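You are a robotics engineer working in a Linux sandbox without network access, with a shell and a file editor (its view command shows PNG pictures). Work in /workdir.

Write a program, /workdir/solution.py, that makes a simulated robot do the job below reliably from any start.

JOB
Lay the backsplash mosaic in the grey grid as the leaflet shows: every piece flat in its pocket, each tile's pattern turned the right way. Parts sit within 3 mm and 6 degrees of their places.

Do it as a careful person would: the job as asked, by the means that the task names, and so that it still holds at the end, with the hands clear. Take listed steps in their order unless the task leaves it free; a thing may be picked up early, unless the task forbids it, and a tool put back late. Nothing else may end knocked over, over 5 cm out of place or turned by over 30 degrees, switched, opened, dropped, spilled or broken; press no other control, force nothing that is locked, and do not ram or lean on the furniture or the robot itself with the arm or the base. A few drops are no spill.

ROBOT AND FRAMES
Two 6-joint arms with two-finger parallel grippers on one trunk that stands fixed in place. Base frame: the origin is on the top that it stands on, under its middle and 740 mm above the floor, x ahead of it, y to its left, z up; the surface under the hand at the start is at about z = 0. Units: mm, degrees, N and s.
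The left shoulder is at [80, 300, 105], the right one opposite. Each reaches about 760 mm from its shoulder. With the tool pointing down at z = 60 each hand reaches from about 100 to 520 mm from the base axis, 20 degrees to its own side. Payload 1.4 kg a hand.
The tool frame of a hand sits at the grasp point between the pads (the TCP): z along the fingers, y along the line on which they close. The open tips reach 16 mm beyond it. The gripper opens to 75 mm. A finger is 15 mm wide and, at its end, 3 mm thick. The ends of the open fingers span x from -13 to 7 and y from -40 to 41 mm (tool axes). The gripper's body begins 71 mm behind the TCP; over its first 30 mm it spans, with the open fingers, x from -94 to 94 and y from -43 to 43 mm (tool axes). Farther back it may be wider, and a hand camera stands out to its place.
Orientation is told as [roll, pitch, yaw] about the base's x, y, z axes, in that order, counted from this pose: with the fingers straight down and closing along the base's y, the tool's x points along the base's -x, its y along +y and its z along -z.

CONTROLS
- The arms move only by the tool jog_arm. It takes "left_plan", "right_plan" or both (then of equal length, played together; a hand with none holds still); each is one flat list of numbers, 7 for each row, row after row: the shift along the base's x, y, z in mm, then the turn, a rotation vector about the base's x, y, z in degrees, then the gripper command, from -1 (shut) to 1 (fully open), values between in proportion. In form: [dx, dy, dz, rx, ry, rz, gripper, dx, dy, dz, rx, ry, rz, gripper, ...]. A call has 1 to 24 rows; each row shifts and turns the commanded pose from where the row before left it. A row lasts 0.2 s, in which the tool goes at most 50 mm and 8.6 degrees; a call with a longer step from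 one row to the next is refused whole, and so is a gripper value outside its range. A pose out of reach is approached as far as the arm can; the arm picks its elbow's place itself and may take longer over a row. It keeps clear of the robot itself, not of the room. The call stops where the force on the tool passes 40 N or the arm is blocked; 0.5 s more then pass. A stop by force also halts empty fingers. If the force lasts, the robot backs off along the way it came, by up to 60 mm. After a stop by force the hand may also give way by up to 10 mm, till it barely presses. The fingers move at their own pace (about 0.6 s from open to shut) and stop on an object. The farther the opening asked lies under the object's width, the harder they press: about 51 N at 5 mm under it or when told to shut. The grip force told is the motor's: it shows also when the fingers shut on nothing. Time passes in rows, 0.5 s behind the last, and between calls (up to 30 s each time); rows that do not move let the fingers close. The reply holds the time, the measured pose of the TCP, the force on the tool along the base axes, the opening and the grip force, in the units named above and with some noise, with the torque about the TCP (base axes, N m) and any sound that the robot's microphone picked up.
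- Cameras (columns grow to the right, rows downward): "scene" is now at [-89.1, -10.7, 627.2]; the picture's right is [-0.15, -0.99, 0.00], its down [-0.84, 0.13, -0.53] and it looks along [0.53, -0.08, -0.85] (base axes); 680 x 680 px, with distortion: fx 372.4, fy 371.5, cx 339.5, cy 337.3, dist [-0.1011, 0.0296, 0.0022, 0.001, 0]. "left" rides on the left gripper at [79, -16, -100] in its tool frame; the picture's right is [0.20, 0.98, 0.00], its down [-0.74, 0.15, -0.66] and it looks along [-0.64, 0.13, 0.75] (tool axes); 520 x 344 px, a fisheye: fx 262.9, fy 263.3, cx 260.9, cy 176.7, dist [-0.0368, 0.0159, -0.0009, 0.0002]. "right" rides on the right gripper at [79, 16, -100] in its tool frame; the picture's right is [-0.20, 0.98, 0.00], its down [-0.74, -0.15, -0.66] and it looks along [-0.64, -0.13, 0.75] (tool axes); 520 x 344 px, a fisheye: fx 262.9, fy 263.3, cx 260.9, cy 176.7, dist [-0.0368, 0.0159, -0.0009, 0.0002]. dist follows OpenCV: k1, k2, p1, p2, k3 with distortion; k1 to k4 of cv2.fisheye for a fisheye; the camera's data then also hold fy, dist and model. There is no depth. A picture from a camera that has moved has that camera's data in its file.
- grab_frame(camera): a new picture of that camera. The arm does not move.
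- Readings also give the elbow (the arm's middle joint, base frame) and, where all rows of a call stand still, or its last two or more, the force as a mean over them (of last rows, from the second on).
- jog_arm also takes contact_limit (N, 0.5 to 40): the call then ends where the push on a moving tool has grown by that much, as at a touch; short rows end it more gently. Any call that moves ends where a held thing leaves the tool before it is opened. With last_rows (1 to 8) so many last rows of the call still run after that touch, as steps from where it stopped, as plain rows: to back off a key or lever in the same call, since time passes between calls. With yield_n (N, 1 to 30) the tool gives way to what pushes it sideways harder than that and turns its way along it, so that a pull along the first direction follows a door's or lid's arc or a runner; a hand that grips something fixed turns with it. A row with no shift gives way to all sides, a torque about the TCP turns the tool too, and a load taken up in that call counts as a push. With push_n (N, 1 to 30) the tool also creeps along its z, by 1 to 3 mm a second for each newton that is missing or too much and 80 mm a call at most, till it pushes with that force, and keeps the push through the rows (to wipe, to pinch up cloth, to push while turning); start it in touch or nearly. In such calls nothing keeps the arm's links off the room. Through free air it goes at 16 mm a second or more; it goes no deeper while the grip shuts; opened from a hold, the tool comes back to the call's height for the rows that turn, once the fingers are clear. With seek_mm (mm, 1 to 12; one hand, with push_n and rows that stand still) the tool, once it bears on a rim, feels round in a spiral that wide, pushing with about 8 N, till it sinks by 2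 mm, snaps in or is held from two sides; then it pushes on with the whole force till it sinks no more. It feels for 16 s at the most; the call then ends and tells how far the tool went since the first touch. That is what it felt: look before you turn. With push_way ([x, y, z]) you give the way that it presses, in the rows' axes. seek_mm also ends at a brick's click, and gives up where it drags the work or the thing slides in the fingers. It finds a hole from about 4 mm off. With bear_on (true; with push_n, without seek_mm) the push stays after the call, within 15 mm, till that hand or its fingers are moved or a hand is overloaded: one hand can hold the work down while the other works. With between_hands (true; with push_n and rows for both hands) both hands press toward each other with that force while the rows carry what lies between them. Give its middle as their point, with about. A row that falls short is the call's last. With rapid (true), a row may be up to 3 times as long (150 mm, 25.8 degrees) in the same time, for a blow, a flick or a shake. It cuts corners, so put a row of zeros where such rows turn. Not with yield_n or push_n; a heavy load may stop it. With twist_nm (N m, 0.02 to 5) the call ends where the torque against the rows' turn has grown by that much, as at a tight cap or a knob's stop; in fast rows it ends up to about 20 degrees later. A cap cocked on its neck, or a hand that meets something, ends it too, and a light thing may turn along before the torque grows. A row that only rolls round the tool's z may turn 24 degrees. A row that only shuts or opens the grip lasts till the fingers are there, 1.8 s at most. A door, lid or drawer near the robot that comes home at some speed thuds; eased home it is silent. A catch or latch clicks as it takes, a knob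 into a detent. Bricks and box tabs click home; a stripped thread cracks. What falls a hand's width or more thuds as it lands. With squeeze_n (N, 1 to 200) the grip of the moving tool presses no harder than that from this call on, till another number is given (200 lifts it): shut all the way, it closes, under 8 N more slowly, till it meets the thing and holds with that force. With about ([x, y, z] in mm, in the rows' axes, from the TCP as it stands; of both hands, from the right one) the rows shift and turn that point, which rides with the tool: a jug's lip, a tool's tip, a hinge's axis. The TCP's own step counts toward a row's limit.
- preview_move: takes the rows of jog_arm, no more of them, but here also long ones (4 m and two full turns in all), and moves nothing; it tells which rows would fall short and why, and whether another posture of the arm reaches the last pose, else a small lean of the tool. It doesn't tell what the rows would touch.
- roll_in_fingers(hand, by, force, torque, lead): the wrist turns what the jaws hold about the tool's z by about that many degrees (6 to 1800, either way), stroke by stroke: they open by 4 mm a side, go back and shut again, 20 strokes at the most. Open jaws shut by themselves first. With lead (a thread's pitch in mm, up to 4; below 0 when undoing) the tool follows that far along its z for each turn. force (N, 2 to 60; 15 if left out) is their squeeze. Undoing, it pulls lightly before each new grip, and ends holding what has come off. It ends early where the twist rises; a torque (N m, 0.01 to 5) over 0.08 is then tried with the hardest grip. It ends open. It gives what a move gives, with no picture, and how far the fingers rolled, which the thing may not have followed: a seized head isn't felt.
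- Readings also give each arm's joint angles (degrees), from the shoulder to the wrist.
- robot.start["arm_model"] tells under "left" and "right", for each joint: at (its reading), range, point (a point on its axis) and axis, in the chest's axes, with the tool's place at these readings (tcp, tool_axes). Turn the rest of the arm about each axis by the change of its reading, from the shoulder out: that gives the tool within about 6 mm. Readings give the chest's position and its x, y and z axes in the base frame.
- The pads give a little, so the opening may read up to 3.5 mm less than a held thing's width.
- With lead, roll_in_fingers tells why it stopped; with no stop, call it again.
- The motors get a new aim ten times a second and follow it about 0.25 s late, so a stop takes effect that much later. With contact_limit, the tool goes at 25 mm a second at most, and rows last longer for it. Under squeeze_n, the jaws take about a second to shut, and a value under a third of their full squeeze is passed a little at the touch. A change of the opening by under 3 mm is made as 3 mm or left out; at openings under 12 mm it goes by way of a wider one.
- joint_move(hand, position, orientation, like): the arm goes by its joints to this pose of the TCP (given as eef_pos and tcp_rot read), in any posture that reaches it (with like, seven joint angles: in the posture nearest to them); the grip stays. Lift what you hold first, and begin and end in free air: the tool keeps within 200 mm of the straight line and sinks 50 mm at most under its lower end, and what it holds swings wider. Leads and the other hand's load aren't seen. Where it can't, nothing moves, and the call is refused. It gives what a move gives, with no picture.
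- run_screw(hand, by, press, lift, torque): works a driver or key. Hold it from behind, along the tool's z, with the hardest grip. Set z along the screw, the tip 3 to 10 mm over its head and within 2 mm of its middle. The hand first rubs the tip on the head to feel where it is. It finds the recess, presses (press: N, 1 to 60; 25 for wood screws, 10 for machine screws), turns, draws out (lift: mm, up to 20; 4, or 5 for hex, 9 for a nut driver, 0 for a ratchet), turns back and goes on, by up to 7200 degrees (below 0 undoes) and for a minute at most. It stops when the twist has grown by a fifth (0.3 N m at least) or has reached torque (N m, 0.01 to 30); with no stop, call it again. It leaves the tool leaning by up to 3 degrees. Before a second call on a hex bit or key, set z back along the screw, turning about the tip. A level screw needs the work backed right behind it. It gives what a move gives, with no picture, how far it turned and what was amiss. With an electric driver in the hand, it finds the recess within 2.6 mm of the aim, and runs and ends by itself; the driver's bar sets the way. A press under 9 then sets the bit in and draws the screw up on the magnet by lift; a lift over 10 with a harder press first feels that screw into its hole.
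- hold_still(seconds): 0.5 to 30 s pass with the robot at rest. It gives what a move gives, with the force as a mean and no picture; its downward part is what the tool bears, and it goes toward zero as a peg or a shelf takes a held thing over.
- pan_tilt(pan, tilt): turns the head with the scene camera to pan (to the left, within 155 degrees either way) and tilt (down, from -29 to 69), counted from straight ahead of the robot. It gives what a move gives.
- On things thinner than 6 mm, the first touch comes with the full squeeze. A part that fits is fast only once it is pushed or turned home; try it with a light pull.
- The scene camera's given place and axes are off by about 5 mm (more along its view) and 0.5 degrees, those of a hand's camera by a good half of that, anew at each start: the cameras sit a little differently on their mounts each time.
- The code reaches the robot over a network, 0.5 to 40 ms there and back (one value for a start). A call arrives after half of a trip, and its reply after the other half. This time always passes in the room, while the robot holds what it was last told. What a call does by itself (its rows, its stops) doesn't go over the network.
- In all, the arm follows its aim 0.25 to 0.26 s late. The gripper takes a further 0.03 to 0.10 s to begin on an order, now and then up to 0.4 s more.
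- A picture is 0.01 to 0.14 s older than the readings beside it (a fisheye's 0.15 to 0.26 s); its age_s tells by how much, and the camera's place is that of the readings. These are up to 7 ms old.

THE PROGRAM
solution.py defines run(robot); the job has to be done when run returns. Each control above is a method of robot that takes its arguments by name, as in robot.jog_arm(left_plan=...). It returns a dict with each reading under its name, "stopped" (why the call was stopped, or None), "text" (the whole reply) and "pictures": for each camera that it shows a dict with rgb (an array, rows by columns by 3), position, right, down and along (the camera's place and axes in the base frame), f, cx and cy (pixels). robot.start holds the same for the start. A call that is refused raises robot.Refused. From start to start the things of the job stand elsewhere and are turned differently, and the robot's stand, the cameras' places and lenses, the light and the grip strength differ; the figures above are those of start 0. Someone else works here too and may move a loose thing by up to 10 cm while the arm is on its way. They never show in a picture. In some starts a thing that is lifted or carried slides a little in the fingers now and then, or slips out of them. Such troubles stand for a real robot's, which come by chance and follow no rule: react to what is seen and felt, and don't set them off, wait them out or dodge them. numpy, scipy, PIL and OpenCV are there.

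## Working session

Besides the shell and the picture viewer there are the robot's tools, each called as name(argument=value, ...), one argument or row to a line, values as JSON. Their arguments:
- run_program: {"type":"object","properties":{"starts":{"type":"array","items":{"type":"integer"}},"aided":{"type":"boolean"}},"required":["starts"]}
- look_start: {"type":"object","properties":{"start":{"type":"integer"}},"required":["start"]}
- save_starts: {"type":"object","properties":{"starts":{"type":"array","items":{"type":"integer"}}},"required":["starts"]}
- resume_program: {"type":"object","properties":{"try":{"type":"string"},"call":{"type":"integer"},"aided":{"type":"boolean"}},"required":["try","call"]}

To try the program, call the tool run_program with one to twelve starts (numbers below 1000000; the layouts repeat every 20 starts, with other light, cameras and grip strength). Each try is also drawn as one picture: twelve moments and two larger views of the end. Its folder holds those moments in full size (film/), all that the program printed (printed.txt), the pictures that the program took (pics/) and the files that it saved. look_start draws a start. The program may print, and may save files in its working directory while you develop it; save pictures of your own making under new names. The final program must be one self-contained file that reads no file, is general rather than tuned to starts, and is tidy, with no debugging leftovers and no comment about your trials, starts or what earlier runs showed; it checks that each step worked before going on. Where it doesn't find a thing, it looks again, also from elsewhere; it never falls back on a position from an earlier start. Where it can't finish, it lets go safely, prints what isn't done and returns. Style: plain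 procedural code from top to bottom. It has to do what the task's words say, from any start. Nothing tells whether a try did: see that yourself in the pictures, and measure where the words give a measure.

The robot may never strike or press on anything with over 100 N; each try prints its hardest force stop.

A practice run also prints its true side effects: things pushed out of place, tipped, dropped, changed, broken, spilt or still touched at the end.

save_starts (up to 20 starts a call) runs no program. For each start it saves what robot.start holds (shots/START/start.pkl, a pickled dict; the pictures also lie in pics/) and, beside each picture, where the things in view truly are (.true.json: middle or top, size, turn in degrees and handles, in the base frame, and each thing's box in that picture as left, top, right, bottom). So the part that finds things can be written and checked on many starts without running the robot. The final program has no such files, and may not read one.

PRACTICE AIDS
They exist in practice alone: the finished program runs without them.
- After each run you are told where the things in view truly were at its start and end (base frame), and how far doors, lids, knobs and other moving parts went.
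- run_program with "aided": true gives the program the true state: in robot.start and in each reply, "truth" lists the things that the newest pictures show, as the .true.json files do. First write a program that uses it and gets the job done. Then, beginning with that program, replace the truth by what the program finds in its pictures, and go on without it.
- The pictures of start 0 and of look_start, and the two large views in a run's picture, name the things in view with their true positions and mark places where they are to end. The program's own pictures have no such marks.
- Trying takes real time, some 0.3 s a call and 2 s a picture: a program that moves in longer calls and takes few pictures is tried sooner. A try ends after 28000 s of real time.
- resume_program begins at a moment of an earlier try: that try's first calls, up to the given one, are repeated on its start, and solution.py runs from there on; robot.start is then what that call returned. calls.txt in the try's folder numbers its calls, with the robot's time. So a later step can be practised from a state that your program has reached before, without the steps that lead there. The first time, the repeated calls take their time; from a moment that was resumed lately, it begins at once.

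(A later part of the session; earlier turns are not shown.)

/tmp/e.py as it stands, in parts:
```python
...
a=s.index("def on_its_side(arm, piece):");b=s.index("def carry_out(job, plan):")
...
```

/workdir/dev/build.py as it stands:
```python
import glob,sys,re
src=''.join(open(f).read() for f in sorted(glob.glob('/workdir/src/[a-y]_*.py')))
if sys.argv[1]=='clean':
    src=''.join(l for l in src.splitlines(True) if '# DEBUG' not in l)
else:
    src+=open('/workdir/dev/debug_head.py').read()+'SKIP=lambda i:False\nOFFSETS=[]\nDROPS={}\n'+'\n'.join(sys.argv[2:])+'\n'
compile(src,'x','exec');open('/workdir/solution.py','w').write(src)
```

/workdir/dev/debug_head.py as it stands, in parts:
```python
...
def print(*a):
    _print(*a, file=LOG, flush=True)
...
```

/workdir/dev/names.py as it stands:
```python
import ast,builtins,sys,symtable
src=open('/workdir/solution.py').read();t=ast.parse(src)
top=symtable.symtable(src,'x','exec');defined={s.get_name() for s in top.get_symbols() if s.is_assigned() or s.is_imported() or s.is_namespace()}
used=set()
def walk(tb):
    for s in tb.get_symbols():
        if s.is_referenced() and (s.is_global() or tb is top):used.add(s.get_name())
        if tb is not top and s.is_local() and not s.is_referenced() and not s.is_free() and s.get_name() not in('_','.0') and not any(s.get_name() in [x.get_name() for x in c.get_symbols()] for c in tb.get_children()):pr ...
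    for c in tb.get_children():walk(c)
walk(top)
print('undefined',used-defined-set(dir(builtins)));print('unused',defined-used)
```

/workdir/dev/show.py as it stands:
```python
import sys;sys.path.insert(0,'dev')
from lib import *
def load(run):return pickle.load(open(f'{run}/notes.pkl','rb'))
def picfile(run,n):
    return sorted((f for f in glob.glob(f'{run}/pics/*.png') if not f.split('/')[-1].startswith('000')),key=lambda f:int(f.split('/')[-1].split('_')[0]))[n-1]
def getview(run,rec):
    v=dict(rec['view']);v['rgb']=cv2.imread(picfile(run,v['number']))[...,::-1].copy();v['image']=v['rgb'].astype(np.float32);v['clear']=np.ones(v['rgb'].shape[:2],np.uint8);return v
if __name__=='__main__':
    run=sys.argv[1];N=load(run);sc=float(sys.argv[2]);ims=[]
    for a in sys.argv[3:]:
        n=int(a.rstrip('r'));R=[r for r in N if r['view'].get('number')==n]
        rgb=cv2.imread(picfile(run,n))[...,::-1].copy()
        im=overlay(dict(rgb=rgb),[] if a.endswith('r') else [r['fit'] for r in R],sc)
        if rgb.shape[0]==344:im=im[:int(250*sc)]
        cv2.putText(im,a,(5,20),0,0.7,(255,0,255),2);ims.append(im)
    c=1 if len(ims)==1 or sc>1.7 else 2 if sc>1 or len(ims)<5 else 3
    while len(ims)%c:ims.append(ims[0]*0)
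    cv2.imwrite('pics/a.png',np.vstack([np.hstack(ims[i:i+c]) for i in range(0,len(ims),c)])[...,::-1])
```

View /workdir/runs/030_start143/film.png

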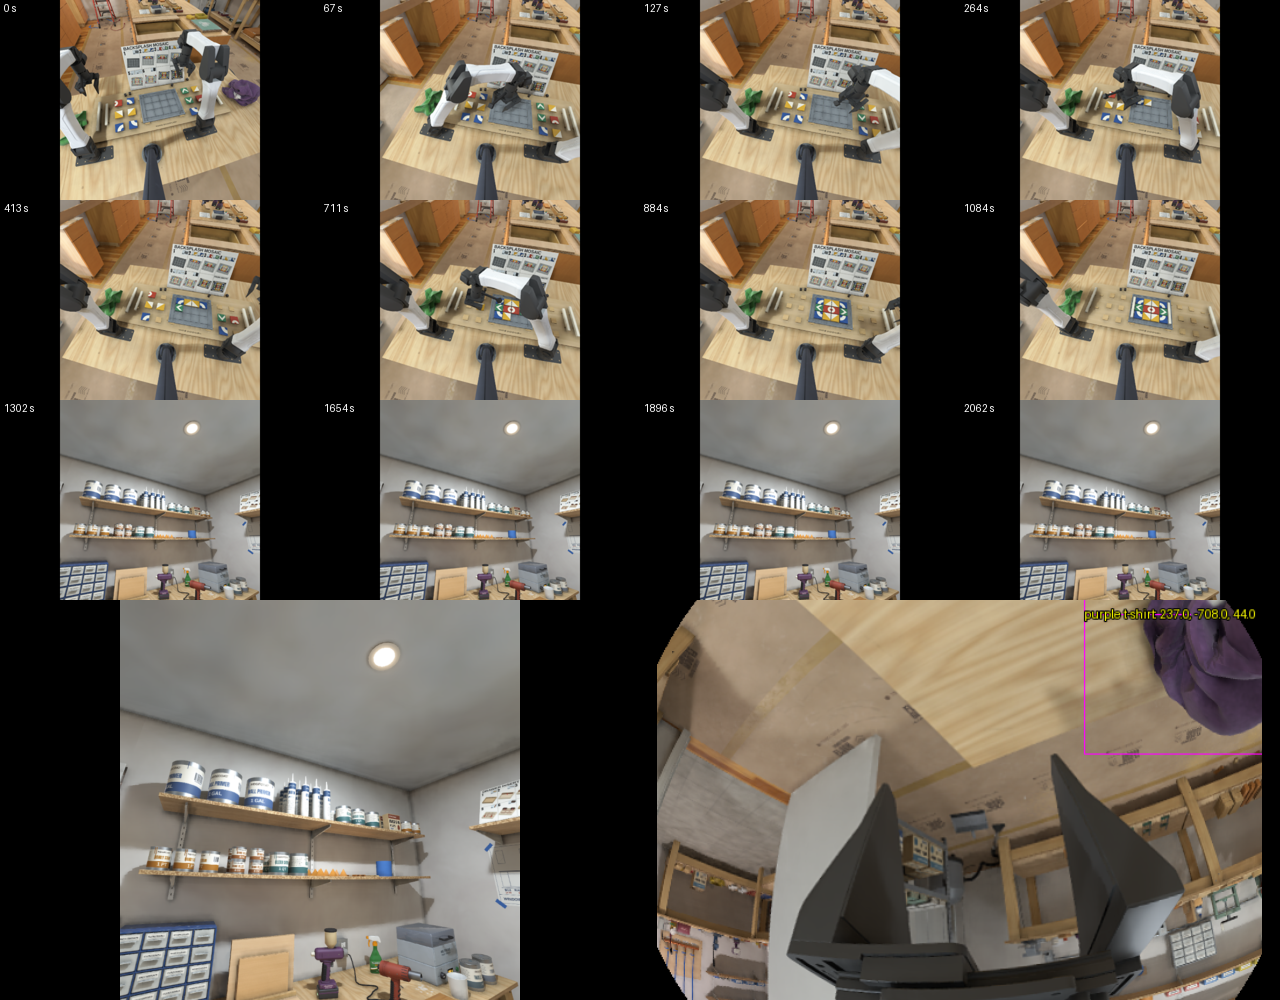

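```bash
cd /workdir; for s in 143 160; do grep -n "verify\|TRUTH" runs/030_start$s/log.txt | tail -32 | cut -c1-150; ls runs/030_start$s/pics | grep png | tail -9; done; cat dev/cr.py
```

```text
519:   TRUTH long border strip [197.0, -115.0, 24.0] -90.0 0 [16.0, 31.0]
530:   TRUTH corner tile [411.0, 107.0, 22.0] -78.0 0 [12.0, 31.0]
537:   TRUTH corner tile [426.0, -236.0, 22.0] -40.0 0 [12.0, 31.0]
545:   TRUTH corner tile [417.0, 75.0, 22.0] -90.0 0 [12.0, 31.0]
554:   TRUTH corner tile [469.0, -377.0, 8.0] 104.0 90 [0.0, 16.0]
571:   TRUTH corner tile [373.0, -1.0, 26.0] -90.0 0 [16.0, 35.0]
590:   TRUTH corner tile [374.0, -228.0, 26.0] -90.0 0 [16.0, 35.0]
621:   TRUTH red tile [285.0, -88.0, 21.0] -180.0 0 [16.0, 26.0]
634:   TRUTH red tile [285.0, -141.0, 21.0] 0.0 0 [16.0, 26.0]
652:   TRUTH corner tile [198.0, -229.0, 26.0] 90.0 0 [16.0, 35.0]
660:verify blue piece at (52, 78) 0.91
662:verify yellow piece at (52, 26) 0.99
664:verify yellow piece at (52, -26) 0.97
666:verify blue piece at (52, -78) 0.95
668:verify green piece at (0, 78) 0.94
670:verify red piece at (0, 26) 0.98
672:verify red piece at (0, -26) 0.98
674:verify green piece at (0, -78) 0.95
676:verify blue piece at (-52, 78) 0.97
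678:verify yellow piece at (-52, 26) 0.98
680:verify yellow piece at (-52, -26) 0.99
682:verify blue piece at (-52, -78) 0.93
684:verify short piece at (0, 114) 0.96
686:verify short piece at (0, -114) 0.96
688:verify long piece at (88, 0) 0.97
690:verify long piece at (-88, 0) 0.99
692:verify corner piece at (88, 114) 0.58
699:   TRUTH corner tile [373.0, -1.0, 26.0] -90.0 0 [16.0, 35.0]
701:verify corner piece at (88, -114) 0.59
708:   TRUTH corner tile [374.0, -228.0, 26.0] -90.0 0 [16.0, 35.0]
710:verify corner piece at (-88, 114) 0.79
712:verify corner piece at (-88, -114) 0.8
965_left.png
974_right.png
976_right.png
980_right.png
983_right.png
985_right.png
991_right.png
997_right.png
999_right.png
430:   TRUTH short border strip [285.0, 49.0, 24.0] 0.0 0 [16.0, 31.0]
456:   TRUTH short border strip [285.0, -179.0, 24.0] 0.0 0 [16.0, 31.0]
488:   TRUTH long border strip [374.0, -64.0, 24.0] 90.0 0 [16.0, 31.0]
511:   TRUTH long border strip [197.0, -65.0, 24.0] -90.0 0 [16.0, 31.0]
522:   TRUTH corner tile [405.0, 229.0, 22.0] 148.0 0 [12.0, 31.0]
529:   TRUTH corner tile [420.0, -189.0, 22.0] 145.0 0 [12.0, 31.0]
539:   TRUTH corner tile [417.0, 125.0, 22.0] -90.0 0 [12.0, 31.0]
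549:   TRUTH corner tile [468.0, -355.0, 8.0] 81.0 90 [0.0, 16.0]
567:   TRUTH corner tile [373.0, 49.0, 26.0] 0.0 0 [16.0, 35.0]
596:   TRUTH corner tile [374.0, -179.0, 26.0] 90.0 0 [16.0, 35.0]
631:   TRUTH red tile [285.0, -91.0, 21.0] 0.0 0 [16.0, 26.0]
648:   TRUTH green tile [285.0, -142.0, 21.0] -180.0 0 [16.0, 26.0]
677:verify blue piece at (52, 78) 0.93
679:verify yellow piece at (52, 26) 0.94
681:verify yellow piece at (52, -26) 0.91
683:verify blue piece at (52, -78) 0.94
685:verify green piece at (0, 78) 0.98
687:verify red piece at (0, 26) 0.98
689:verify red piece at (0, -26) 0.99
691:verify green piece at (0, -78) 0.96
693:verify blue piece at (-52, 78) 0.95
695:verify yellow piece at (-52, 26) 0.99
697:verify yellow piece at (-52, -26) 0.92
699:verify blue piece at (-52, -78) 0.99
701:verify short piece at (0, 114) 1.0
703:verify short piece at (0, -114) 0.94
705:verify long piece at (88, 0) 0.99
707:verify long piece at (-88, 0) 0.96
709:verify corner piece at (88, 114) 0.6
717:verify corner piece at (88, -114) 0.76
719:verify corner piece at (-88, 114) 1.03
721:verify corner piece at (-88, -114) 0.81
966_right.png
968_right.png
973_right.png
975_right.png
977_right.png
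983_right.png
989_right.png
991_right.png
997_right.png
import sys;sys.path.insert(0,'dev')
from show import *
# cr.py run scale n:x0,y0,x1,y1 ...
run=sys.argv[1];sc=float(sys.argv[2]);ims=[]
for a in sys.argv[3:]:
    n,_,b=a.partition(':');im=cv2.imread(picfile(run,int(n)));x0,y0,x1,y1=map(int,(b or '0,0,520,260').split(','))
    im=cv2.resize(im[y0:y1,x0:x1],None,fx=sc,fy=sc,interpolation=cv2.INTER_CUBIC);cv2.putText(im,n,(5,20),0,0.7,(255,0,255),2);ims.append(im)
h=max(i.shape[0] for i in ims);w=max(i.shape[1] for i in ims);ims=[np.pad(i,((0,h-i.shape[0]),(0,w-i.shape[1]),(0,0))) for i in ims]
c=max(1,min(len(ims),1650//w))
while len(ims)%c:ims.append(ims[0]*0)
cv2.imwrite('pics/a.png',np.vstack([np.hstack(ims[i:i+c]) for i in range(0,len(ims),c)]))
```

```bash
cd /workdir; python3 - <<'E'
import cv2,numpy as np,glob
ims=[]
for s,ns in ((143,(965,974,976,980)),(160,(966,968,973,975))):
    for n in ns:
        f=glob.glob(f'runs/030_start{s}/pics/{n}_*.png')[0]
        im=cv2.imread(f);im=cv2.resize(im,None,fx=0.8,fy=0.8,interpolation=cv2.INTER_AREA);cv2.putText(im,f'{s} {n}',(5,20),0,0.6,(255,0,255),2);ims.append(im)
cv2.imwrite('pics/a.png',np.vstack([np.hstack(ims[i:i+4]) for i in (0,4)]))
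E
sed -n 555,658p runs/030_start143/log.txt | grep -v "settle\|#[0-9]" | cut -c1-170
```

```text
corner piece at (88, 114) ('left', -7, 0, 32.0)   [416.  73.] t 1450.3 # 209
   close 1.63 [ 0.88  1.09  0.09 -0.47 -0.13  1.61] [416.83  74.21  30.73] 0.5
   hand 0.96 0.65 [-1.65 -0.87  0.08 -0.72 -0.7  -0.19] gap 15.0
   servo [ 0.17 -0.41] [0.2  0.44] [4.01 4.05 4.07 4.11] 5
   examine corner 1.37 [ 0.59 -0.61  0.04  0.01  0.05  0.61] [372.31  -2.19  35.04] 0.1 [214, 215, 216, 217, 218] [True, True, True, True, True]
   TRUTH corner tile [373.0, -1.0, 26.0] -90.0 0 [16.0, 35.0]
   SEAT corner 0.31 [ 0.58 -0.6 ] [0.05 0.05 0.03 0.04]
corner piece at (88, -114) ('right', -14, 90, 22.5)   [ 422. -238.] t 1517.9 # 220
   close 1.46 [ 0.09 -0.58  0.04  0.25 -0.05 -2.23] [ 422.53 -238.17   30.73] 0.2
   hand 0.9 0.86 [0.76 0.59 0.19 0.76 0.14 0.1 ] gap 15.0
   servo [0.13 0.13] [0.14 0.14] [5.86 5.85 5.89 5.89] 6.2
   examine corner 1.03 [ 0.32 -0.04 -0.2   0.03  0.   -0.11] [ 370.35 -229.62   34.8 ] 0.0 [225, 226, 227, 228, 229] [True, True, True, True, True]
   TRUTH corner tile [374.0, -228.0, 26.0] -90.0 0 [16.0, 35.0]
   SEAT corner 0.15 [ 0.32 -0.03] [-0.2  -0.19 -0.2  -0.19]
corner piece at (-88, 114) ('left', 0, 0, 7.9)   [411. 106.] t 1599.2 # 231
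   close 1.73 [-0.75  0.25  0.03 -0.2  -0.29 -1.13] [409.86 106.27  31.32] 0.3
   hand 0.99 0.85 [-1.1   0.44  0.03  0.2  -1.08 -0.27] gap 15.0
   servo [ 0.   -0.03] [0.02 0.05] [5.35 5.4  5.41 5.47] 5
   examine corner 1.26 [-0.56 -0.69 -0.06  0.02 -0.05  0.1 ] [195.16  -0.97  34.94] 0.1 [236, 237, 238, 239, 240] [True, True, True, True, True]
   SEAT corner 0.32 [-0.54 -0.68] [-0.08 -0.07 -0.06 -0.05]
corner piece at (-88, -114) ('right', 7, 270, 54.7) relay  [ 465. -379.] t 1678.0 # 242
   close 1.52 [-0.49  0.4   0.02 -0.29 -0.18  1.31] [ 464.4  -378.4    15.86] 0.3
   examine toppled 1.18 [ 1.41 -0.26 -0.2   0.01 -0.01  0.48] [284.48 -89.2   41.8 ] 0.0 [245, 246, 247, 248, 249] [True, True, True, True, True]
   TRUTH red tile [285.0, -88.0, 21.0] -180.0 0 [16.0, 26.0]
   SEAT toppled 63.54 [ 89.42 139.75] [6.8  6.8  6.8  6.81]
corner piece at (-88, -114) ('left', -30, 180, 25.2) relay  [284. -89.] t 1754.8 # 249
   close 1.35 [ 0.4   0.1   0.03  0.05 -0.06  0.71] [284.88 -89.1   41.83] 0.1
   examine corner 1.32 [-4.1   0.8  -0.19 -0.01  0.05  0.31] [ 278.58 -140.13   44.81] 0.1 [252, 253, 254, 255, 256] [True, True, True, True, True]
   TRUTH red tile [285.0, -141.0, 21.0] 0.0 0 [16.0, 26.0]
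   SEAT corner 40.4 [83.88 88.77] [9.82 9.81 9.8  9.8 ]
corner piece at (-88, -114) ('right', 0, 0, 9.3)   [ 279. -140.] t 1838.8 # 256
   close 1.66 [-0.06  0.29  0.   -0.   -0.01  0.35] [ 278.53 -139.84   44.81] 0.0
   hand 0.66 0.63 [-0.67  0.02  0.05  0.41 -0.1  -0.07] gap 15.0
   servo [0.88 0.27] [0.88 0.27] [4.41 4.46 4.47 4.53] 5
   examine corner 1.03 [ 0.81 -0.41 -0.2   0.01  0.01 -0.32] [ 194.85 -228.69   34.8 ] 0.0 [261, 262, 263, 264] [True, True, True, True]
   TRUTH corner tile [198.0, -229.0, 26.0] 90.0 0 [16.0, 35.0]
   SEAT corner 0.39 [ 0.81 -0.4 ] [-0.2 -0.2 -0.2 -0.2]
```

View /workdir/pics/a.png

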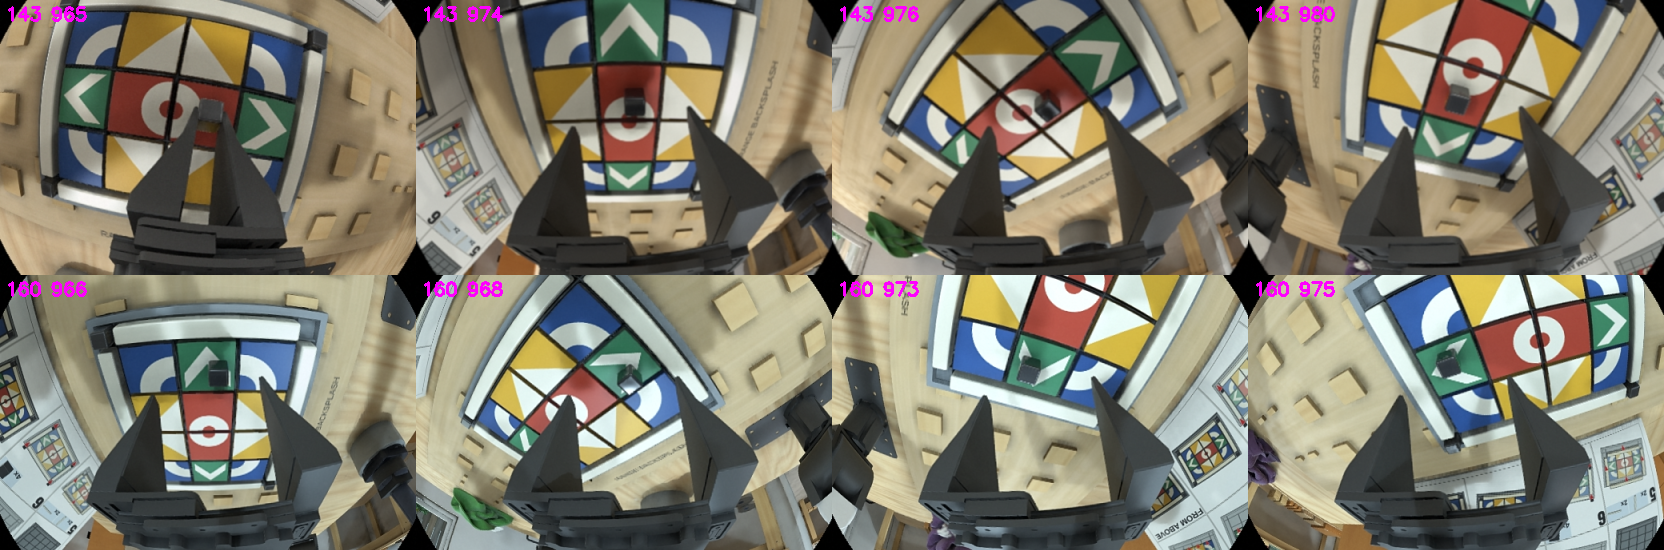

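```bash
cd /workdir; python3 - <<'E'
import cv2,numpy as np,glob,os
ims=[]
for s in (143,160):
    fs=sorted(glob.glob(f'runs/030_start{s}/pics/*.png'),key=lambda f:int(os.path.basename(f).split('_')[0]))
    fs=[f for f in fs if 'scene' not in f]
    print(len(fs),[os.path.basename(f) for f in fs[-24:]])
    for f in fs[-16::2]:
        im=cv2.imread(f);im=cv2.resize(im,None,fx=0.8,fy=0.8,interpolation=cv2.INTER_AREA);cv2.putText(im,f'{s} {os.path.basename(f)}',(5,20),0,0.6,(255,0,255),2);ims.append(im)
cv2.imwrite('pics/a.png',np.vstack([np.hstack(ims[i:i+4]) for i in (0,4,8,12)]))
E
```

```text
273 ['999_right.png', '1002_right.png', '1006_right.png', '1008_right.png', '1010_right.png', '1012_right.png', '1016_left.png', '1023_left.png', '1025_left.png', '1027_left.png', '1034_right.png', '1036_right.png', '1038_right.png', '1041_right.png', '1043_right.png', '1045_right.png', '1047_right.png', '1049_right.png', '1054_left.png', '1057_right.png', '1059_right.png', '1061_right.png', '1065_right.png', '1067_right.png']
261 ['975_right.png', '977_right.png', '983_right.png', '989_right.png', '991_right.png', '997_right.png', '1001_right.png', '1003_right.png', '1005_right.png', '1007_right.png', '1009_right.png', '1013_left.png', '1021_left.png', '1023_left.png', '1025_left.png', '1032_right.png', '1034_right.png', '1036_right.png', '1039_right.png', '1041_right.png', '1043_right.png', '1045_right.png', '1047_right.png', '1051_left.png']
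```

View /workdir/pics/a.png

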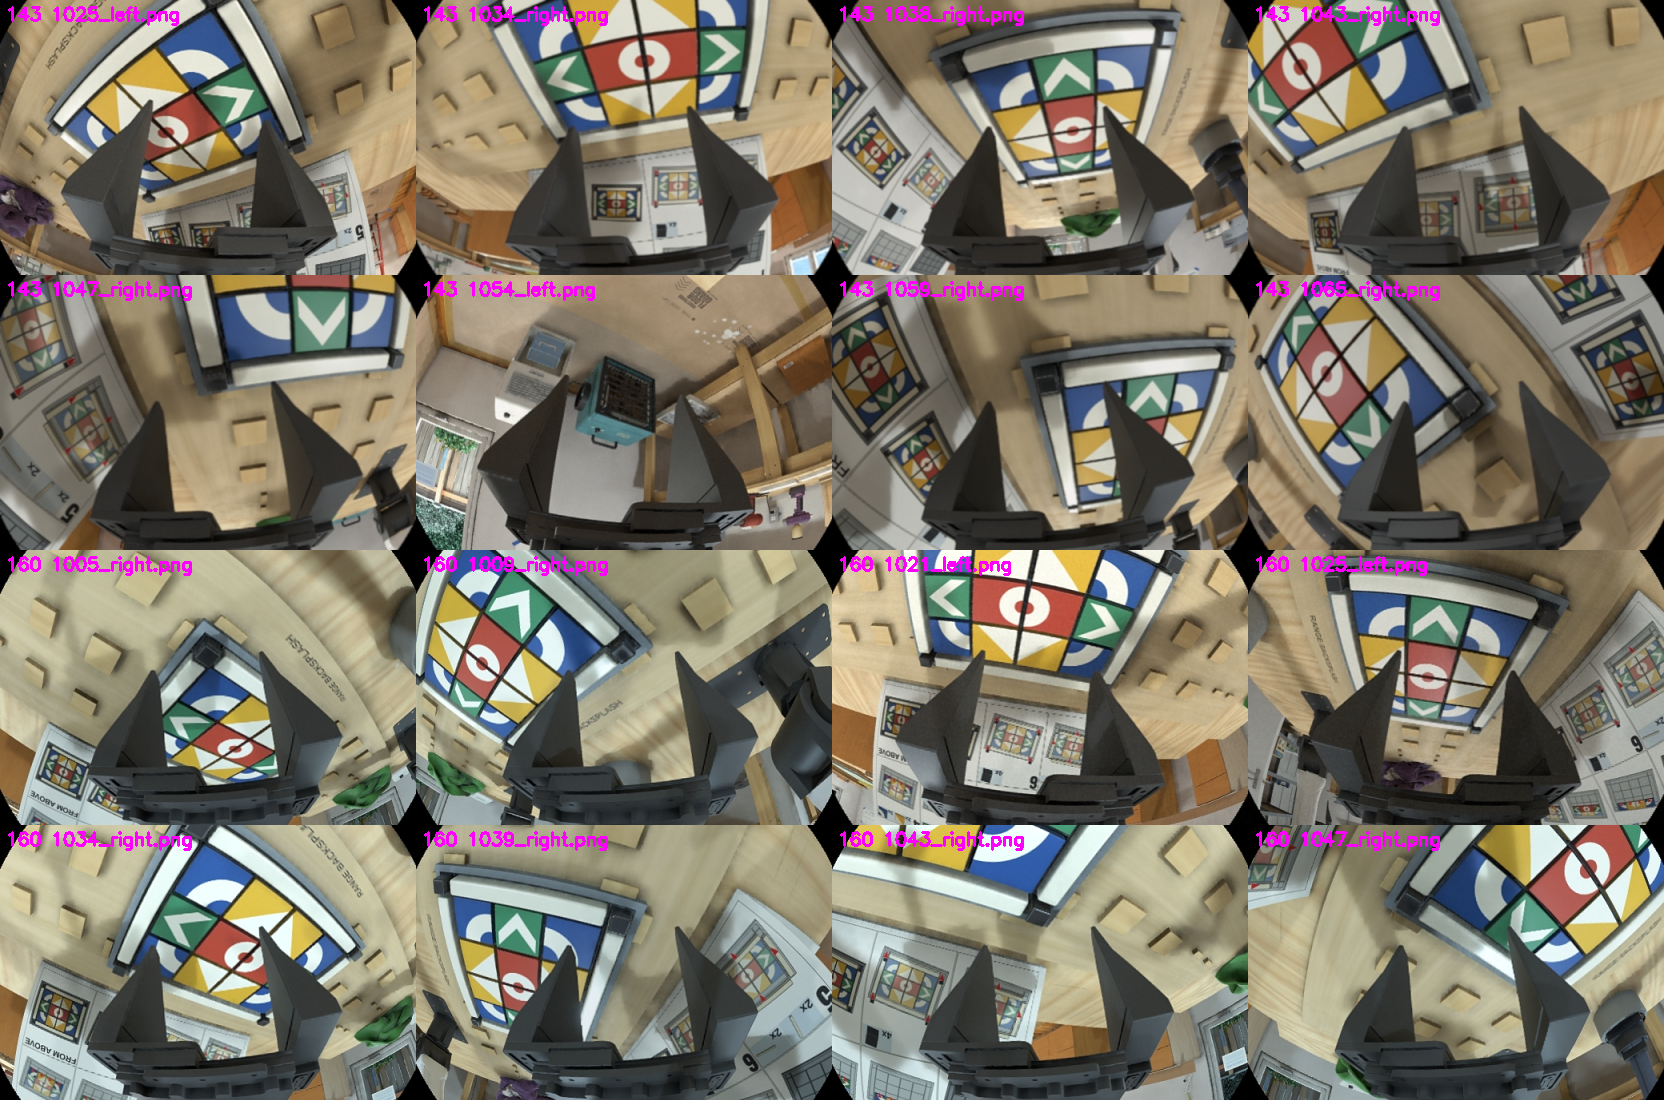

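```bash
cd /workdir; python3 dev/build.py clean; python3 dev/names.py | tail -2; awk 'length>120' solution.py; grep -c "" solution.py; grep -n "print(\|open(\|truth\|DEBUG" solution.py; cp solution.py keep/clean_031.py; cp -r src src_v13
```

```text
undefined set()
unused {'run'}
2000
239:def footprint(kind):
599:    ground = heights_under(apply(pose, footprint(kind)), things).min()
1182:        points = apply(inverse(other['pose']) @ one['pose'], footprint(one['kind']))
1189:    points = apply(inverse(job['things'][0]['pose']) @ piece['pose'], footprint(piece['kind']))
1311:        under = np.median(heights_under(apply(flat, footprint(kind)), things))
1375:    ground = np.median(heights_under(apply(pose, footprint('corner')), things))
1722:    beside = [apply(piece['pose'], footprint(piece['kind']) + (0, 20 * side, 0)) for side in (-1, 1)]
1978:        print('Not done: the grid was not found.')
2000:            print(f"Not done: the {pocket['name']} of the grid isn't laid.")
```

run_program(
  starts=[162,163,164,165,166,167,168,169,170,171],
)

```text
start 162: the program ran to its end; ended at 1797 s after 895 calls; force stops 0; side effects: none; picture: runs/031_start162/film.png
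truly, at the start (base frame, mm): blue tile middle [230.0, 75.0, 24.0], turned -93.0 degrees; yellow tile middle [230.0, -385.0, 24.0], turned -178.0 degrees; yellow tile middle [315.0, 155.0, 24.0], turned -89.0 degrees; blue tile middle [230.0, -305.0, 24.0], turned -92.0 degrees; green tile middle [400.0, -305.0, 24.0], turned -87.0 degrees; red tile middle [315.0, -385.0, 24.0], turned 93.0 degrees; red tile middle [400.0, 155.0, 24.0], turned -2.0 degrees; green tile middle [315.0, -305.0, 24.0], turned 89.0 degrees; blue tile middle [230.0, 155.0, 24.0], turned -177.0 degrees; yellow tile middle [315.0, 75.0, 24.0], turned -1.0 degrees; yellow tile middle [400.0, -385.0, 24.0], turned 179.0 degrees; blue tile middle [400.0, 75.0, 24.0], turned 88.0 degrees; long border strip middle [335.0, 280.0, 27.0], turned 0.0 degrees; short border strip middle [335.0, 230.0, 27.0], turned 0.0 degrees; long border strip middle [335.0, -510.0, 27.0], turned 0.0 degrees; short border strip middle [335.0, -460.0, 27.0], turned 0.0 degrees
truly, at the end (base frame, mm): blue tile middle [283.0, -36.0, 21.0], turned -90.0 degrees; yellow tile middle [283.0, -140.0, 21.0], turned 0.0 degrees; yellow tile middle [283.0, -88.0, 21.0], turned -90.0 degrees; blue tile middle [283.0, -193.0, 21.0], turned 0.0 degrees; green tile middle [335.0, -193.0, 21.0], turned 180.0 degrees; red tile middle [335.0, -140.0, 21.0], turned 0.0 degrees; red tile middle [335.0, -89.0, 21.0], turned 180.0 degrees; green tile middle [336.0, -36.0, 21.0], turned 0.0 degrees; blue tile middle [387.0, -193.0, 21.0], turned 90.0 degrees; yellow tile middle [387.0, -140.0, 21.0], turned 90.0 degrees; yellow tile middle [387.0, -88.0, 21.0], turned 180.0 degrees; blue tile middle [387.0, -37.0, 21.0], turned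 -180.0 degrees; long border strip middle [247.0, -115.0, 24.0], turned -90.0 degrees; short border strip middle [335.0, 0.0, 24.0], turned 0.0 degrees; long border strip middle [423.0, -114.0, 24.0], turned 90.0 degrees; short border strip middle [335.0, -228.0, 24.0], turned 0.0 degrees

start 163: the program ran to its end; ended at 1901 s after 930 calls; force stops 0; side effects: none; picture: runs/031_start163/film.png
truly, at the start (base frame, mm): blue tile middle [180.0, 75.0, 24.0], turned -93.0 degrees; yellow tile middle [180.0, -385.0, 24.0], turned -178.0 degrees; yellow tile middle [265.0, 155.0, 24.0], turned -89.0 degrees; blue tile middle [180.0, -305.0, 24.0], turned -92.0 degrees; green tile middle [350.0, -305.0, 24.0], turned -87.0 degrees; red tile middle [265.0, -385.0, 24.0], turned 93.0 degrees; red tile middle [350.0, 155.0, 24.0], turned -2.0 degrees; green tile middle [265.0, -305.0, 24.0], turned 89.0 degrees; blue tile middle [180.0, 155.0, 24.0], turned -177.0 degrees; yellow tile middle [265.0, 75.0, 24.0], turned -1.0 degrees; yellow tile middle [350.0, -385.0, 24.0], turned 179.0 degrees; blue tile middle [350.0, 75.0, 24.0], turned 88.0 degrees; long border strip middle [285.0, 280.0, 27.0], turned 0.0 degrees; short border strip middle [285.0, 230.0, 27.0], turned 0.0 degrees; long border strip middle [285.0, -510.0, 27.0], turned 0.0 degrees; short border strip middle [285.0, -460.0, 27.0], turned 0.0 degrees
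truly, at the end (base frame, mm): blue tile middle [337.0, -193.0, 21.0], turned 90.0 degrees; yellow tile middle [233.0, -141.0, 21.0], turned 0.0 degrees; yellow tile middle [233.0, -89.0, 21.0], turned -90.0 degrees; blue tile middle [233.0, -193.0, 21.0], turned 0.0 degrees; green tile middle [285.0, -37.0, 21.0], turned 0.0 degrees; red tile middle [286.0, -141.0, 21.0], turned 0.0 degrees; red tile middle [286.0, -89.0, 21.0], turned -180.0 degrees; green tile middle [286.0, -193.0, 21.0], turned -180.0 degrees; blue tile middle [233.0, -37.0, 21.0], turned -90.0 degrees; yellow tile middle [338.0, -141.0, 21.0], turned 90.0 degrees; yellow tile middle [337.0, -89.0, 21.0], turned -180.0 degrees; blue tile middle [337.0, -36.0, 21.0], turned -180.0 degrees; long border strip middle [197.0, -116.0, 24.0], turned -90.0 degrees; short border strip middle [285.0, -1.0, 24.0], turned 0.0 degrees; long border strip middle [374.0, -115.0, 24.0], turned 90.0 degrees; short border strip middle [285.0, -228.0, 24.0], turned 0.0 degrees

start 164: the program ran to its end; ended at 1835 s after 913 calls; force stops 0; side effects: none; picture: runs/031_start164/film.png
truly, at the start (base frame, mm): blue tile middle [180.0, 25.0, 24.0], turned -93.0 degrees; yellow tile middle [180.0, -435.0, 24.0], turned -178.0 degrees; yellow tile middle [265.0, 105.0, 24.0], turned -89.0 degrees; blue tile middle [180.0, -355.0, 24.0], turned -92.0 degrees; green tile middle [350.0, -355.0, 24.0], turned -87.0 degrees; red tile middle [265.0, -435.0, 24.0], turned 93.0 degrees; red tile middle [350.0, 105.0, 24.0], turned -2.0 degrees; green tile middle [265.0, -355.0, 24.0], turned 89.0 degrees; blue tile middle [180.0, 105.0, 24.0], turned -177.0 degrees; yellow tile middle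 [265.0, 25.0, 24.0], turned -1.0 degrees; yellow tile middle [350.0, -435.0, 24.0], turned 179.0 degrees; blue tile middle [350.0, 25.0, 24.0], turned 88.0 degrees; long border strip middle [285.0, 230.0, 27.0], turned 0.0 degrees; short border strip middle [285.0, 180.0, 27.0], turned 0.0 degrees; long border strip middle [285.0, -560.0, 27.0], turned 0.0 degrees; short border strip middle [285.0, -510.0, 27.0], turned 0.0 degrees
truly, at the end (base frame, mm): blue tile middle [234.0, -87.0, 21.0], turned -90.0 degrees; yellow tile middle [233.0, -191.0, 21.0], turned 0.0 degrees; yellow tile middle [337.0, -139.0, 21.0], turned -180.0 degrees; blue tile middle [233.0, -243.0, 21.0], turned 0.0 degrees; green tile middle [285.0, -88.0, 21.0], turned 0.0 degrees; red tile middle [286.0, -140.0, 21.0], turned 180.0 degrees; red tile middle [285.0, -191.0, 21.0], turned 0.0 degrees; green tile middle [286.0, -244.0, 21.0], turned -180.0 degrees; blue tile middle [338.0, -87.0, 21.0], turned 180.0 degrees; yellow tile middle [337.0, -191.0, 21.0], turned 90.0 degrees; yellow tile middle [233.0, -139.0, 21.0], turned -90.0 degrees; blue tile middle [338.0, -243.0, 21.0], turned 90.0 degrees; long border strip middle [197.0, -165.0, 24.0], turned -90.0 degrees; short border strip middle [286.0, -51.0, 24.0], turned 0.0 degrees; long border strip middle [373.0, -166.0, 24.0], turned 90.0 degrees; short border strip middle [286.0, -279.0, 24.0], turned 0.0 degrees

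start 165: the program ran to its end; ended at 2023 s after 955 calls; force stops 0; side effects: none; picture: runs/031_start165/film.png
truly, at the start (base frame, mm): blue tile middle [230.0, 75.0, 24.0], turned -93.0 degrees; yellow tile middle [230.0, -385.0, 24.0], turned -178.0 degrees; yellow tile middle [315.0, 155.0, 24.0], turned -89.0 degrees; blue tile middle [230.0, -305.0, 24.0], turned -92.0 degrees; green tile middle [400.0, -305.0, 24.0], turned -87.0 degrees; red tile middle [315.0, -385.0, 24.0], turned 93.0 degrees; red tile middle [400.0, 155.0, 24.0], turned -2.0 degrees; green tile middle [315.0, -305.0, 24.0], turned 89.0 degrees; blue tile middle [230.0, 155.0, 24.0], turned -177.0 degrees; yellow tile middle [315.0, 75.0, 24.0], turned -1.0 degrees; yellow tile middle [400.0, -385.0, 24.0], turned 179.0 degrees; blue tile middle [400.0, 75.0, 24.0], turned 88.0 degrees; long border strip middle [335.0, 280.0, 27.0], turned 0.0 degrees; short border strip middle [335.0, 230.0, 27.0], turned 0.0 degrees; long border strip middle [335.0, -510.0, 27.0], turned 0.0 degrees; short border strip middle [335.0, -460.0, 27.0], turned 0.0 degrees
truly, at the end (base frame, mm): blue tile middle [388.0, -193.0, 21.0], turned 90.0 degrees; yellow tile middle [283.0, -141.0, 21.0], turned 0.0 degrees; yellow tile middle [283.0, -90.0, 21.0], turned -90.0 degrees; blue tile middle [284.0, -193.0, 21.0], turned 0.0 degrees; green tile middle [336.0, -193.0, 21.0], turned 180.0 degrees; red tile middle [336.0, -141.0, 21.0], turned 0.0 degrees; red tile middle [335.0, -89.0, 21.0], turned 180.0 degrees; green tile middle [336.0, -37.0, 21.0], turned 0.0 degrees; blue tile middle [284.0, -37.0, 21.0], turned -90.0 degrees; yellow tile middle [388.0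, -142.0, 21.0], turned 90.0 degrees; yellow tile middle [388.0, -89.0, 21.0], turned 180.0 degrees; blue tile middle [387.0, -38.0, 21.0], turned 180.0 degrees; long border strip middle [248.0, -115.0, 24.0], turned -90.0 degrees; short border strip middle [336.0, -1.0, 24.0], turned 0.0 degrees; long border strip middle [424.0, -116.0, 24.0], turned 90.0 degrees; short border strip middle [336.0, -229.0, 24.0], turned 0.0 degrees

start 166: the program ran to its end; ended at 1773 s after 893 calls; force stops 0; side effects: none; picture: runs/031_start166/film.png
truly, at the start (base frame, mm): blue tile middle [180.0, 75.0, 24.0], turned -93.0 degrees; yellow tile middle [180.0, -385.0, 24.0], turned -178.0 degrees; yellow tile middle [265.0, 155.0, 24.0], turned -89.0 degrees; blue tile middle [180.0, -305.0, 24.0], turned -92.0 degrees; green tile middle [350.0, -305.0, 24.0], turned -87.0 degrees; red tile middle [265.0, -385.0, 24.0], turned 93.0 degrees; red tile middle [350.0, 155.0, 24.0], turned -2.0 degrees; green tile middle [265.0, -305.0, 24.0], turned 89.0 degrees; blue tile middle [180.0, 155.0, 24.0], turned -177.0 degrees; yellow tile middle [265.0, 75.0, 24.0], turned -1.0 degrees; yellow tile middle [350.0, -385.0, 24.0], turned 179.0 degrees; blue tile middle [350.0, 75.0, 24.0], turned 88.0 degrees; long border strip middle [285.0, 280.0, 27.0], turned 0.0 degrees; short border strip middle [285.0, 230.0, 27.0], turned 0.0 degrees; long border strip middle [285.0, -510.0, 27.0], turned 0.0 degrees; short border strip middle [285.0, -460.0, 27.0], turned 0.0 degrees
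truly, at the end (base frame, mm): blue tile middle [337.0, -193.0, 21.0], turned 90.0 degrees; yellow tile middle [233.0, -141.0, 21.0], turned 0.0 degrees; yellow tile middle [233.0, -90.0, 21.0], turned -90.0 degrees; blue tile middle [233.0, -193.0, 21.0], turned 0.0 degrees; green tile middle [285.0, -193.0, 21.0], turned 180.0 degrees; red tile middle [285.0, -141.0, 21.0], turned 0.0 degrees; red tile middle [285.0, -89.0, 21.0], turned -180.0 degrees; green tile middle [285.0, -37.0, 21.0], turned 0.0 degrees; blue tile middle [233.0, -37.0, 21.0], turned -91.0 degrees; yellow tile middle [337.0, -141.0, 21.0], turned 90.0 degrees; yellow tile middle [337.0, -89.0, 21.0], turned 180.0 degrees; blue tile middle [337.0, -37.0, 21.0], turned -180.0 degrees; long border strip middle [197.0, -116.0, 24.0], turned -90.0 degrees; short border strip middle [285.0, -1.0, 24.0], turned 0.0 degrees; long border strip middle [373.0, -115.0, 24.0], turned 90.0 degrees; short border strip middle [285.0, -229.0, 24.0], turned 0.0 degrees

start 167: the program ran to its end; ended at 1903 s after 943 calls; force stops 0; side effects: none; picture: runs/031_start167/film.png
truly, at the start (base frame, mm): blue tile middle [180.0, 75.0, 24.0], turned -93.0 degrees; yellow tile middle [265.0, 155.0, 24.0], turned -89.0 degrees; blue tile middle [180.0, -305.0, 24.0], turned -92.0 degrees; green tile middle [350.0, -305.0, 24.0], turned -87.0 degrees; red tile middle [265.0, -385.0, 24.0], turned 93.0 degrees; red tile middle [350.0, 155.0, 24.0], turned -2.0 degrees; green tile middle [265.0, -305.0, 24.0], turned 89.0 degrees; blue tile middle [180.0, 155.0, 24.0], turned -177.0 degrees; yellow tile middle [265.0, 75.0, 24.0], turned -1.0 degrees; yellow tile middle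 [350.0, -385.0, 24.0], turned 179.0 degrees; blue tile middle [350.0, 75.0, 24.0], turned 88.0 degrees; long border strip middle [285.0, 280.0, 27.0], turned 0.0 degrees; short border strip middle [285.0, 230.0, 27.0], turned 0.0 degrees; long border strip middle [285.0, -510.0, 27.0], turned 0.0 degrees; short border strip middle [285.0, -460.0, 27.0], turned 0.0 degrees; corner tile middle [431.0, 27.0, 22.0], turned 136.0 degrees
truly, at the end (base frame, mm): blue tile middle [338.0, -193.0, 21.0], turned 90.0 degrees; yellow tile middle [233.0, -140.0, 21.0], turned 0.0 degrees; yellow tile middle [234.0, -88.0, 21.0], turned -90.0 degrees; blue tile middle [234.0, -193.0, 21.0], turned 0.0 degrees; green tile middle [286.0, -37.0, 21.0], turned 0.0 degrees; red tile middle [286.0, -88.0, 21.0], turned -180.0 degrees; red tile middle [286.0, -141.0, 21.0], turned 0.0 degrees; green tile middle [286.0, -193.0, 21.0], turned -180.0 degrees; blue tile middle [233.0, -37.0, 21.0], turned -90.0 degrees; yellow tile middle [338.0, -141.0, 21.0], turned 90.0 degrees; yellow tile middle [337.0, -89.0, 21.0], turned 180.0 degrees; blue tile middle [338.0, -37.0, 21.0], turned -180.0 degrees; long border strip middle [197.0, -115.0, 24.0], turned -90.0 degrees; short border strip middle [286.0, -1.0, 24.0], turned 0.0 degrees; long border strip middle [373.0, -115.0, 24.0], turned 90.0 degrees; short border strip middle [285.0, -229.0, 24.0], turned 0.0 degrees

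start 168: the program ran to its end; ended at 1880 s after 921 calls; force stops 0; side effects: none; picture: runs/031_start168/film.png
truly, at the start (base frame, mm): blue tile middle [230.0, 75.0, 24.0], turned -93.0 degrees; yellow tile middle [230.0, -385.0, 24.0], turned -178.0 degrees; yellow tile middle [315.0, 155.0, 24.0], turned -89.0 degrees; blue tile middle [230.0, -305.0, 24.0], turned -92.0 degrees; green tile middle [400.0, -305.0, 24.0], turned -87.0 degrees; red tile middle [315.0, -385.0, 24.0], turned 93.0 degrees; red tile middle [400.0, 155.0, 24.0], turned -2.0 degrees; green tile middle [315.0, -305.0, 24.0], turned 89.0 degrees; blue tile middle [230.0, 155.0, 24.0], turned -177.0 degrees; yellow tile middle [315.0, 75.0, 24.0], turned -1.0 degrees; yellow tile middle [400.0, -385.0, 24.0], turned 179.0 degrees; blue tile middle [400.0, 75.0, 24.0], turned 88.0 degrees; long border strip middle [335.0, 280.0, 27.0], turned 0.0 degrees; short border strip middle [335.0, 230.0, 27.0], turned 0.0 degrees; long border strip middle [335.0, -510.0, 27.0], turned 0.0 degrees; short border strip middle [335.0, -460.0, 27.0], turned 0.0 degrees
truly, at the end (base frame, mm): blue tile middle [387.0, -193.0, 21.0], turned 90.0 degrees; yellow tile middle [283.0, -141.0, 21.0], turned 0.0 degrees; yellow tile middle [283.0, -89.0, 21.0], turned -90.0 degrees; blue tile middle [283.0, -193.0, 21.0], turned 0.0 degrees; green tile middle [336.0, -193.0, 21.0], turned -180.0 degrees; red tile middle [335.0, -89.0, 21.0], turned 180.0 degrees; red tile middle [336.0, -141.0, 21.0], turned 0.0 degrees; green tile middle [336.0, -37.0, 21.0], turned 0.0 degrees; blue tile middle [283.0, -38.0, 21.0], turned -90.0 degrees; yellow tile middle [388.0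, -141.0, 21.0], turned 90.0 degrees; yellow tile middle [387.0, -90.0, 21.0], turned -180.0 degrees; blue tile middle [387.0, -37.0, 21.0], turned -180.0 degrees; long border strip middle [247.0, -116.0, 24.0], turned -90.0 degrees; short border strip middle [335.0, -2.0, 24.0], turned 0.0 degrees; long border strip middle [424.0, -114.0, 24.0], turned 90.0 degrees; short border strip middle [335.0, -229.0, 24.0], turned 0.0 degrees

start 169: the program ran to its end; ended at 1768 s after 861 calls; force stops 0; side effects: none; picture: runs/031_start169/film.png
truly, at the start (base frame, mm): blue tile middle [180.0, 125.0, 24.0], turned -93.0 degrees; yellow tile middle [180.0, -335.0, 24.0], turned -178.0 degrees; yellow tile middle [265.0, 205.0, 24.0], turned -89.0 degrees; blue tile middle [180.0, -255.0, 24.0], turned -92.0 degrees; green tile middle [350.0, -255.0, 24.0], turned -87.0 degrees; red tile middle [265.0, -335.0, 24.0], turned 93.0 degrees; red tile middle [350.0, 205.0, 24.0], turned -2.0 degrees; green tile middle [265.0, -255.0, 24.0], turned 89.0 degrees; blue tile middle [180.0, 205.0, 24.0], turned -177.0 degrees; yellow tile middle [265.0, 125.0, 24.0], turned -1.0 degrees; yellow tile middle [350.0, -335.0, 24.0], turned 179.0 degrees; blue tile middle [350.0, 125.0, 24.0], turned 88.0 degrees; long border strip middle [285.0, 330.0, 27.0], turned 0.0 degrees; short border strip middle [285.0, 280.0, 27.0], turned 0.0 degrees; long border strip middle [285.0, -460.0, 27.0], turned 0.0 degrees; short border strip middle [285.0, -410.0, 27.0], turned 0.0 degrees
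truly, at the end (base frame, mm): blue tile middle [337.0, -142.0, 21.0], turned 90.0 degrees; yellow tile middle [233.0, -38.0, 21.0], turned -90.0 degrees; yellow tile middle [337.0, -38.0, 21.0], turned 180.0 degrees; blue tile middle [233.0, 14.0, 21.0], turned -90.0 degrees; green tile middle [284.0, -143.0, 21.0], turned 180.0 degrees; red tile middle [285.0, -39.0, 21.0], turned -180.0 degrees; red tile middle [285.0, -90.0, 21.0], turned 0.0 degrees; green tile middle [285.0, 14.0, 21.0], turned 0.0 degrees; blue tile middle [233.0, -143.0, 21.0], turned 0.0 degrees; yellow tile middle [233.0, -90.0, 21.0], turned 0.0 degrees; yellow tile middle [337.0, -91.0, 21.0], turned 90.0 degrees; blue tile middle [337.0, 13.0, 21.0], turned -180.0 degrees; long border strip middle [197.0, -64.0, 24.0], turned -90.0 degrees; short border strip middle [286.0, 50.0, 24.0], turned 0.0 degrees; long border strip middle [373.0, -65.0, 24.0], turned 90.0 degrees; short border strip middle [284.0, -179.0, 24.0], turned 0.0 degrees

start 170: the program ran to its end; ended at 1991 s after 937 calls; force stops 0; side effects: none; picture: runs/031_start170/film.png
truly, at the start (base frame, mm): blue tile middle [230.0, 75.0, 24.0], turned -93.0 degrees; yellow tile middle [230.0, -385.0, 24.0], turned -178.0 degrees; yellow tile middle [315.0, 155.0, 24.0], turned -89.0 degrees; blue tile middle [230.0, -305.0, 24.0], turned -92.0 degrees; green tile middle [400.0, -305.0, 24.0], turned -87.0 degrees; red tile middle [315.0, -385.0, 24.0], turned 93.0 degrees; red tile middle [400.0, 155.0, 24.0], turned -2.0 degrees; green tile middle [315.0, -305.0, 24.0], turned 89.0 degrees; blue tile middle [230.0, 155.0, 24.0], turned -177.0 degrees; yellow tile middle [315.0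, 75.0, 24.0], turned -1.0 degrees; yellow tile middle [400.0, -385.0, 24.0], turned 179.0 degrees; blue tile middle [400.0, 75.0, 24.0], turned 88.0 degrees; long border strip middle [335.0, 280.0, 27.0], turned 0.0 degrees; short border strip middle [335.0, 230.0, 27.0], turned 0.0 degrees; long border strip middle [335.0, -510.0, 27.0], turned 0.0 degrees; short border strip middle [335.0, -460.0, 27.0], turned 0.0 degrees
truly, at the end (base frame, mm): blue tile middle [386.0, -193.0, 21.0], turned 90.0 degrees; yellow tile middle [283.0, -140.0, 21.0], turned 0.0 degrees; yellow tile middle [283.0, -89.0, 21.0], turned -90.0 degrees; blue tile middle [283.0, -192.0, 21.0], turned 0.0 degrees; green tile middle [335.0, -192.0, 21.0], turned 180.0 degrees; red tile middle [335.0, -88.0, 21.0], turned -180.0 degrees; red tile middle [335.0, -141.0, 21.0], turned 0.0 degrees; green tile middle [335.0, -36.0, 21.0], turned 0.0 degrees; blue tile middle [283.0, -36.0, 21.0], turned -90.0 degrees; yellow tile middle [387.0, -140.0, 21.0], turned 90.0 degrees; yellow tile middle [387.0, -89.0, 21.0], turned -180.0 degrees; blue tile middle [387.0, -36.0, 21.0], turned -180.0 degrees; long border strip middle [247.0, -114.0, 24.0], turned -90.0 degrees; short border strip middle [335.0, -1.0, 24.0], turned 0.0 degrees; long border strip middle [423.0, -115.0, 24.0], turned 90.0 degrees; short border strip middle [335.0, -228.0, 24.0], turned 0.0 degrees

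start 171: the program ran to its end; ended at 2036 s after 1002 calls; force stops 0; side effects: none; picture: runs/031_start171/film.png
truly, at the start (base frame, mm): blue tile middle [180.0, 25.0, 24.0], turned -93.0 degrees; yellow tile middle [180.0, -435.0, 24.0], turned -178.0 degrees; yellow tile middle [265.0, 105.0, 24.0], turned -89.0 degrees; blue tile middle [180.0, -355.0, 24.0], turned -92.0 degrees; green tile middle [350.0, -355.0, 24.0], turned -87.0 degrees; red tile middle [265.0, -435.0, 24.0], turned 93.0 degrees; red tile middle [350.0, 105.0, 24.0], turned -2.0 degrees; green tile middle [265.0, -355.0, 24.0], turned 89.0 degrees; blue tile middle [180.0, 105.0, 24.0], turned -177.0 degrees; yellow tile middle [265.0, 25.0, 24.0], turned -1.0 degrees; yellow tile middle [350.0, -435.0, 24.0], turned 179.0 degrees; blue tile middle [350.0, 25.0, 24.0], turned 88.0 degrees; long border strip middle [285.0, 230.0, 27.0], turned 0.0 degrees; short border strip middle [285.0, 180.0, 27.0], turned 0.0 degrees; long border strip middle [285.0, -560.0, 27.0], turned 0.0 degrees; short border strip middle [285.0, -510.0, 27.0], turned 0.0 degrees
truly, at the end (base frame, mm): blue tile middle [234.0, -87.0, 21.0], turned -90.0 degrees; yellow tile middle [234.0, -191.0, 21.0], turned 0.0 degrees; yellow tile middle [233.0, -139.0, 21.0], turned -90.0 degrees; blue tile middle [233.0, -243.0, 21.0], turned 0.0 degrees; green tile middle [286.0, -88.0, 21.0], turned 0.0 degrees; red tile middle [285.0, -191.0, 21.0], turned 0.0 degrees; red tile middle [285.0, -139.0, 21.0], turned -180.0 degrees; green tile middle [286.0, -243.0, 21.0], turned -180.0 degrees; blue tile middle [338.0, -87.0, 21.0], turned -180.0 degrees; yellow tile middle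 [337.0, -191.0, 21.0], turned 90.0 degrees; yellow tile middle [338.0, -140.0, 21.0], turned -180.0 degrees; blue tile middle [337.0, -243.0, 21.0], turned 90.0 degrees; long border strip middle [197.0, -165.0, 24.0], turned -90.0 degrees; short border strip middle [284.0, -51.0, 24.0], turned 0.0 degrees; long border strip middle [373.0, -165.0, 24.0], turned 90.0 degrees; short border strip middle [286.0, -280.0, 24.0], turned 0.0 degrees
```

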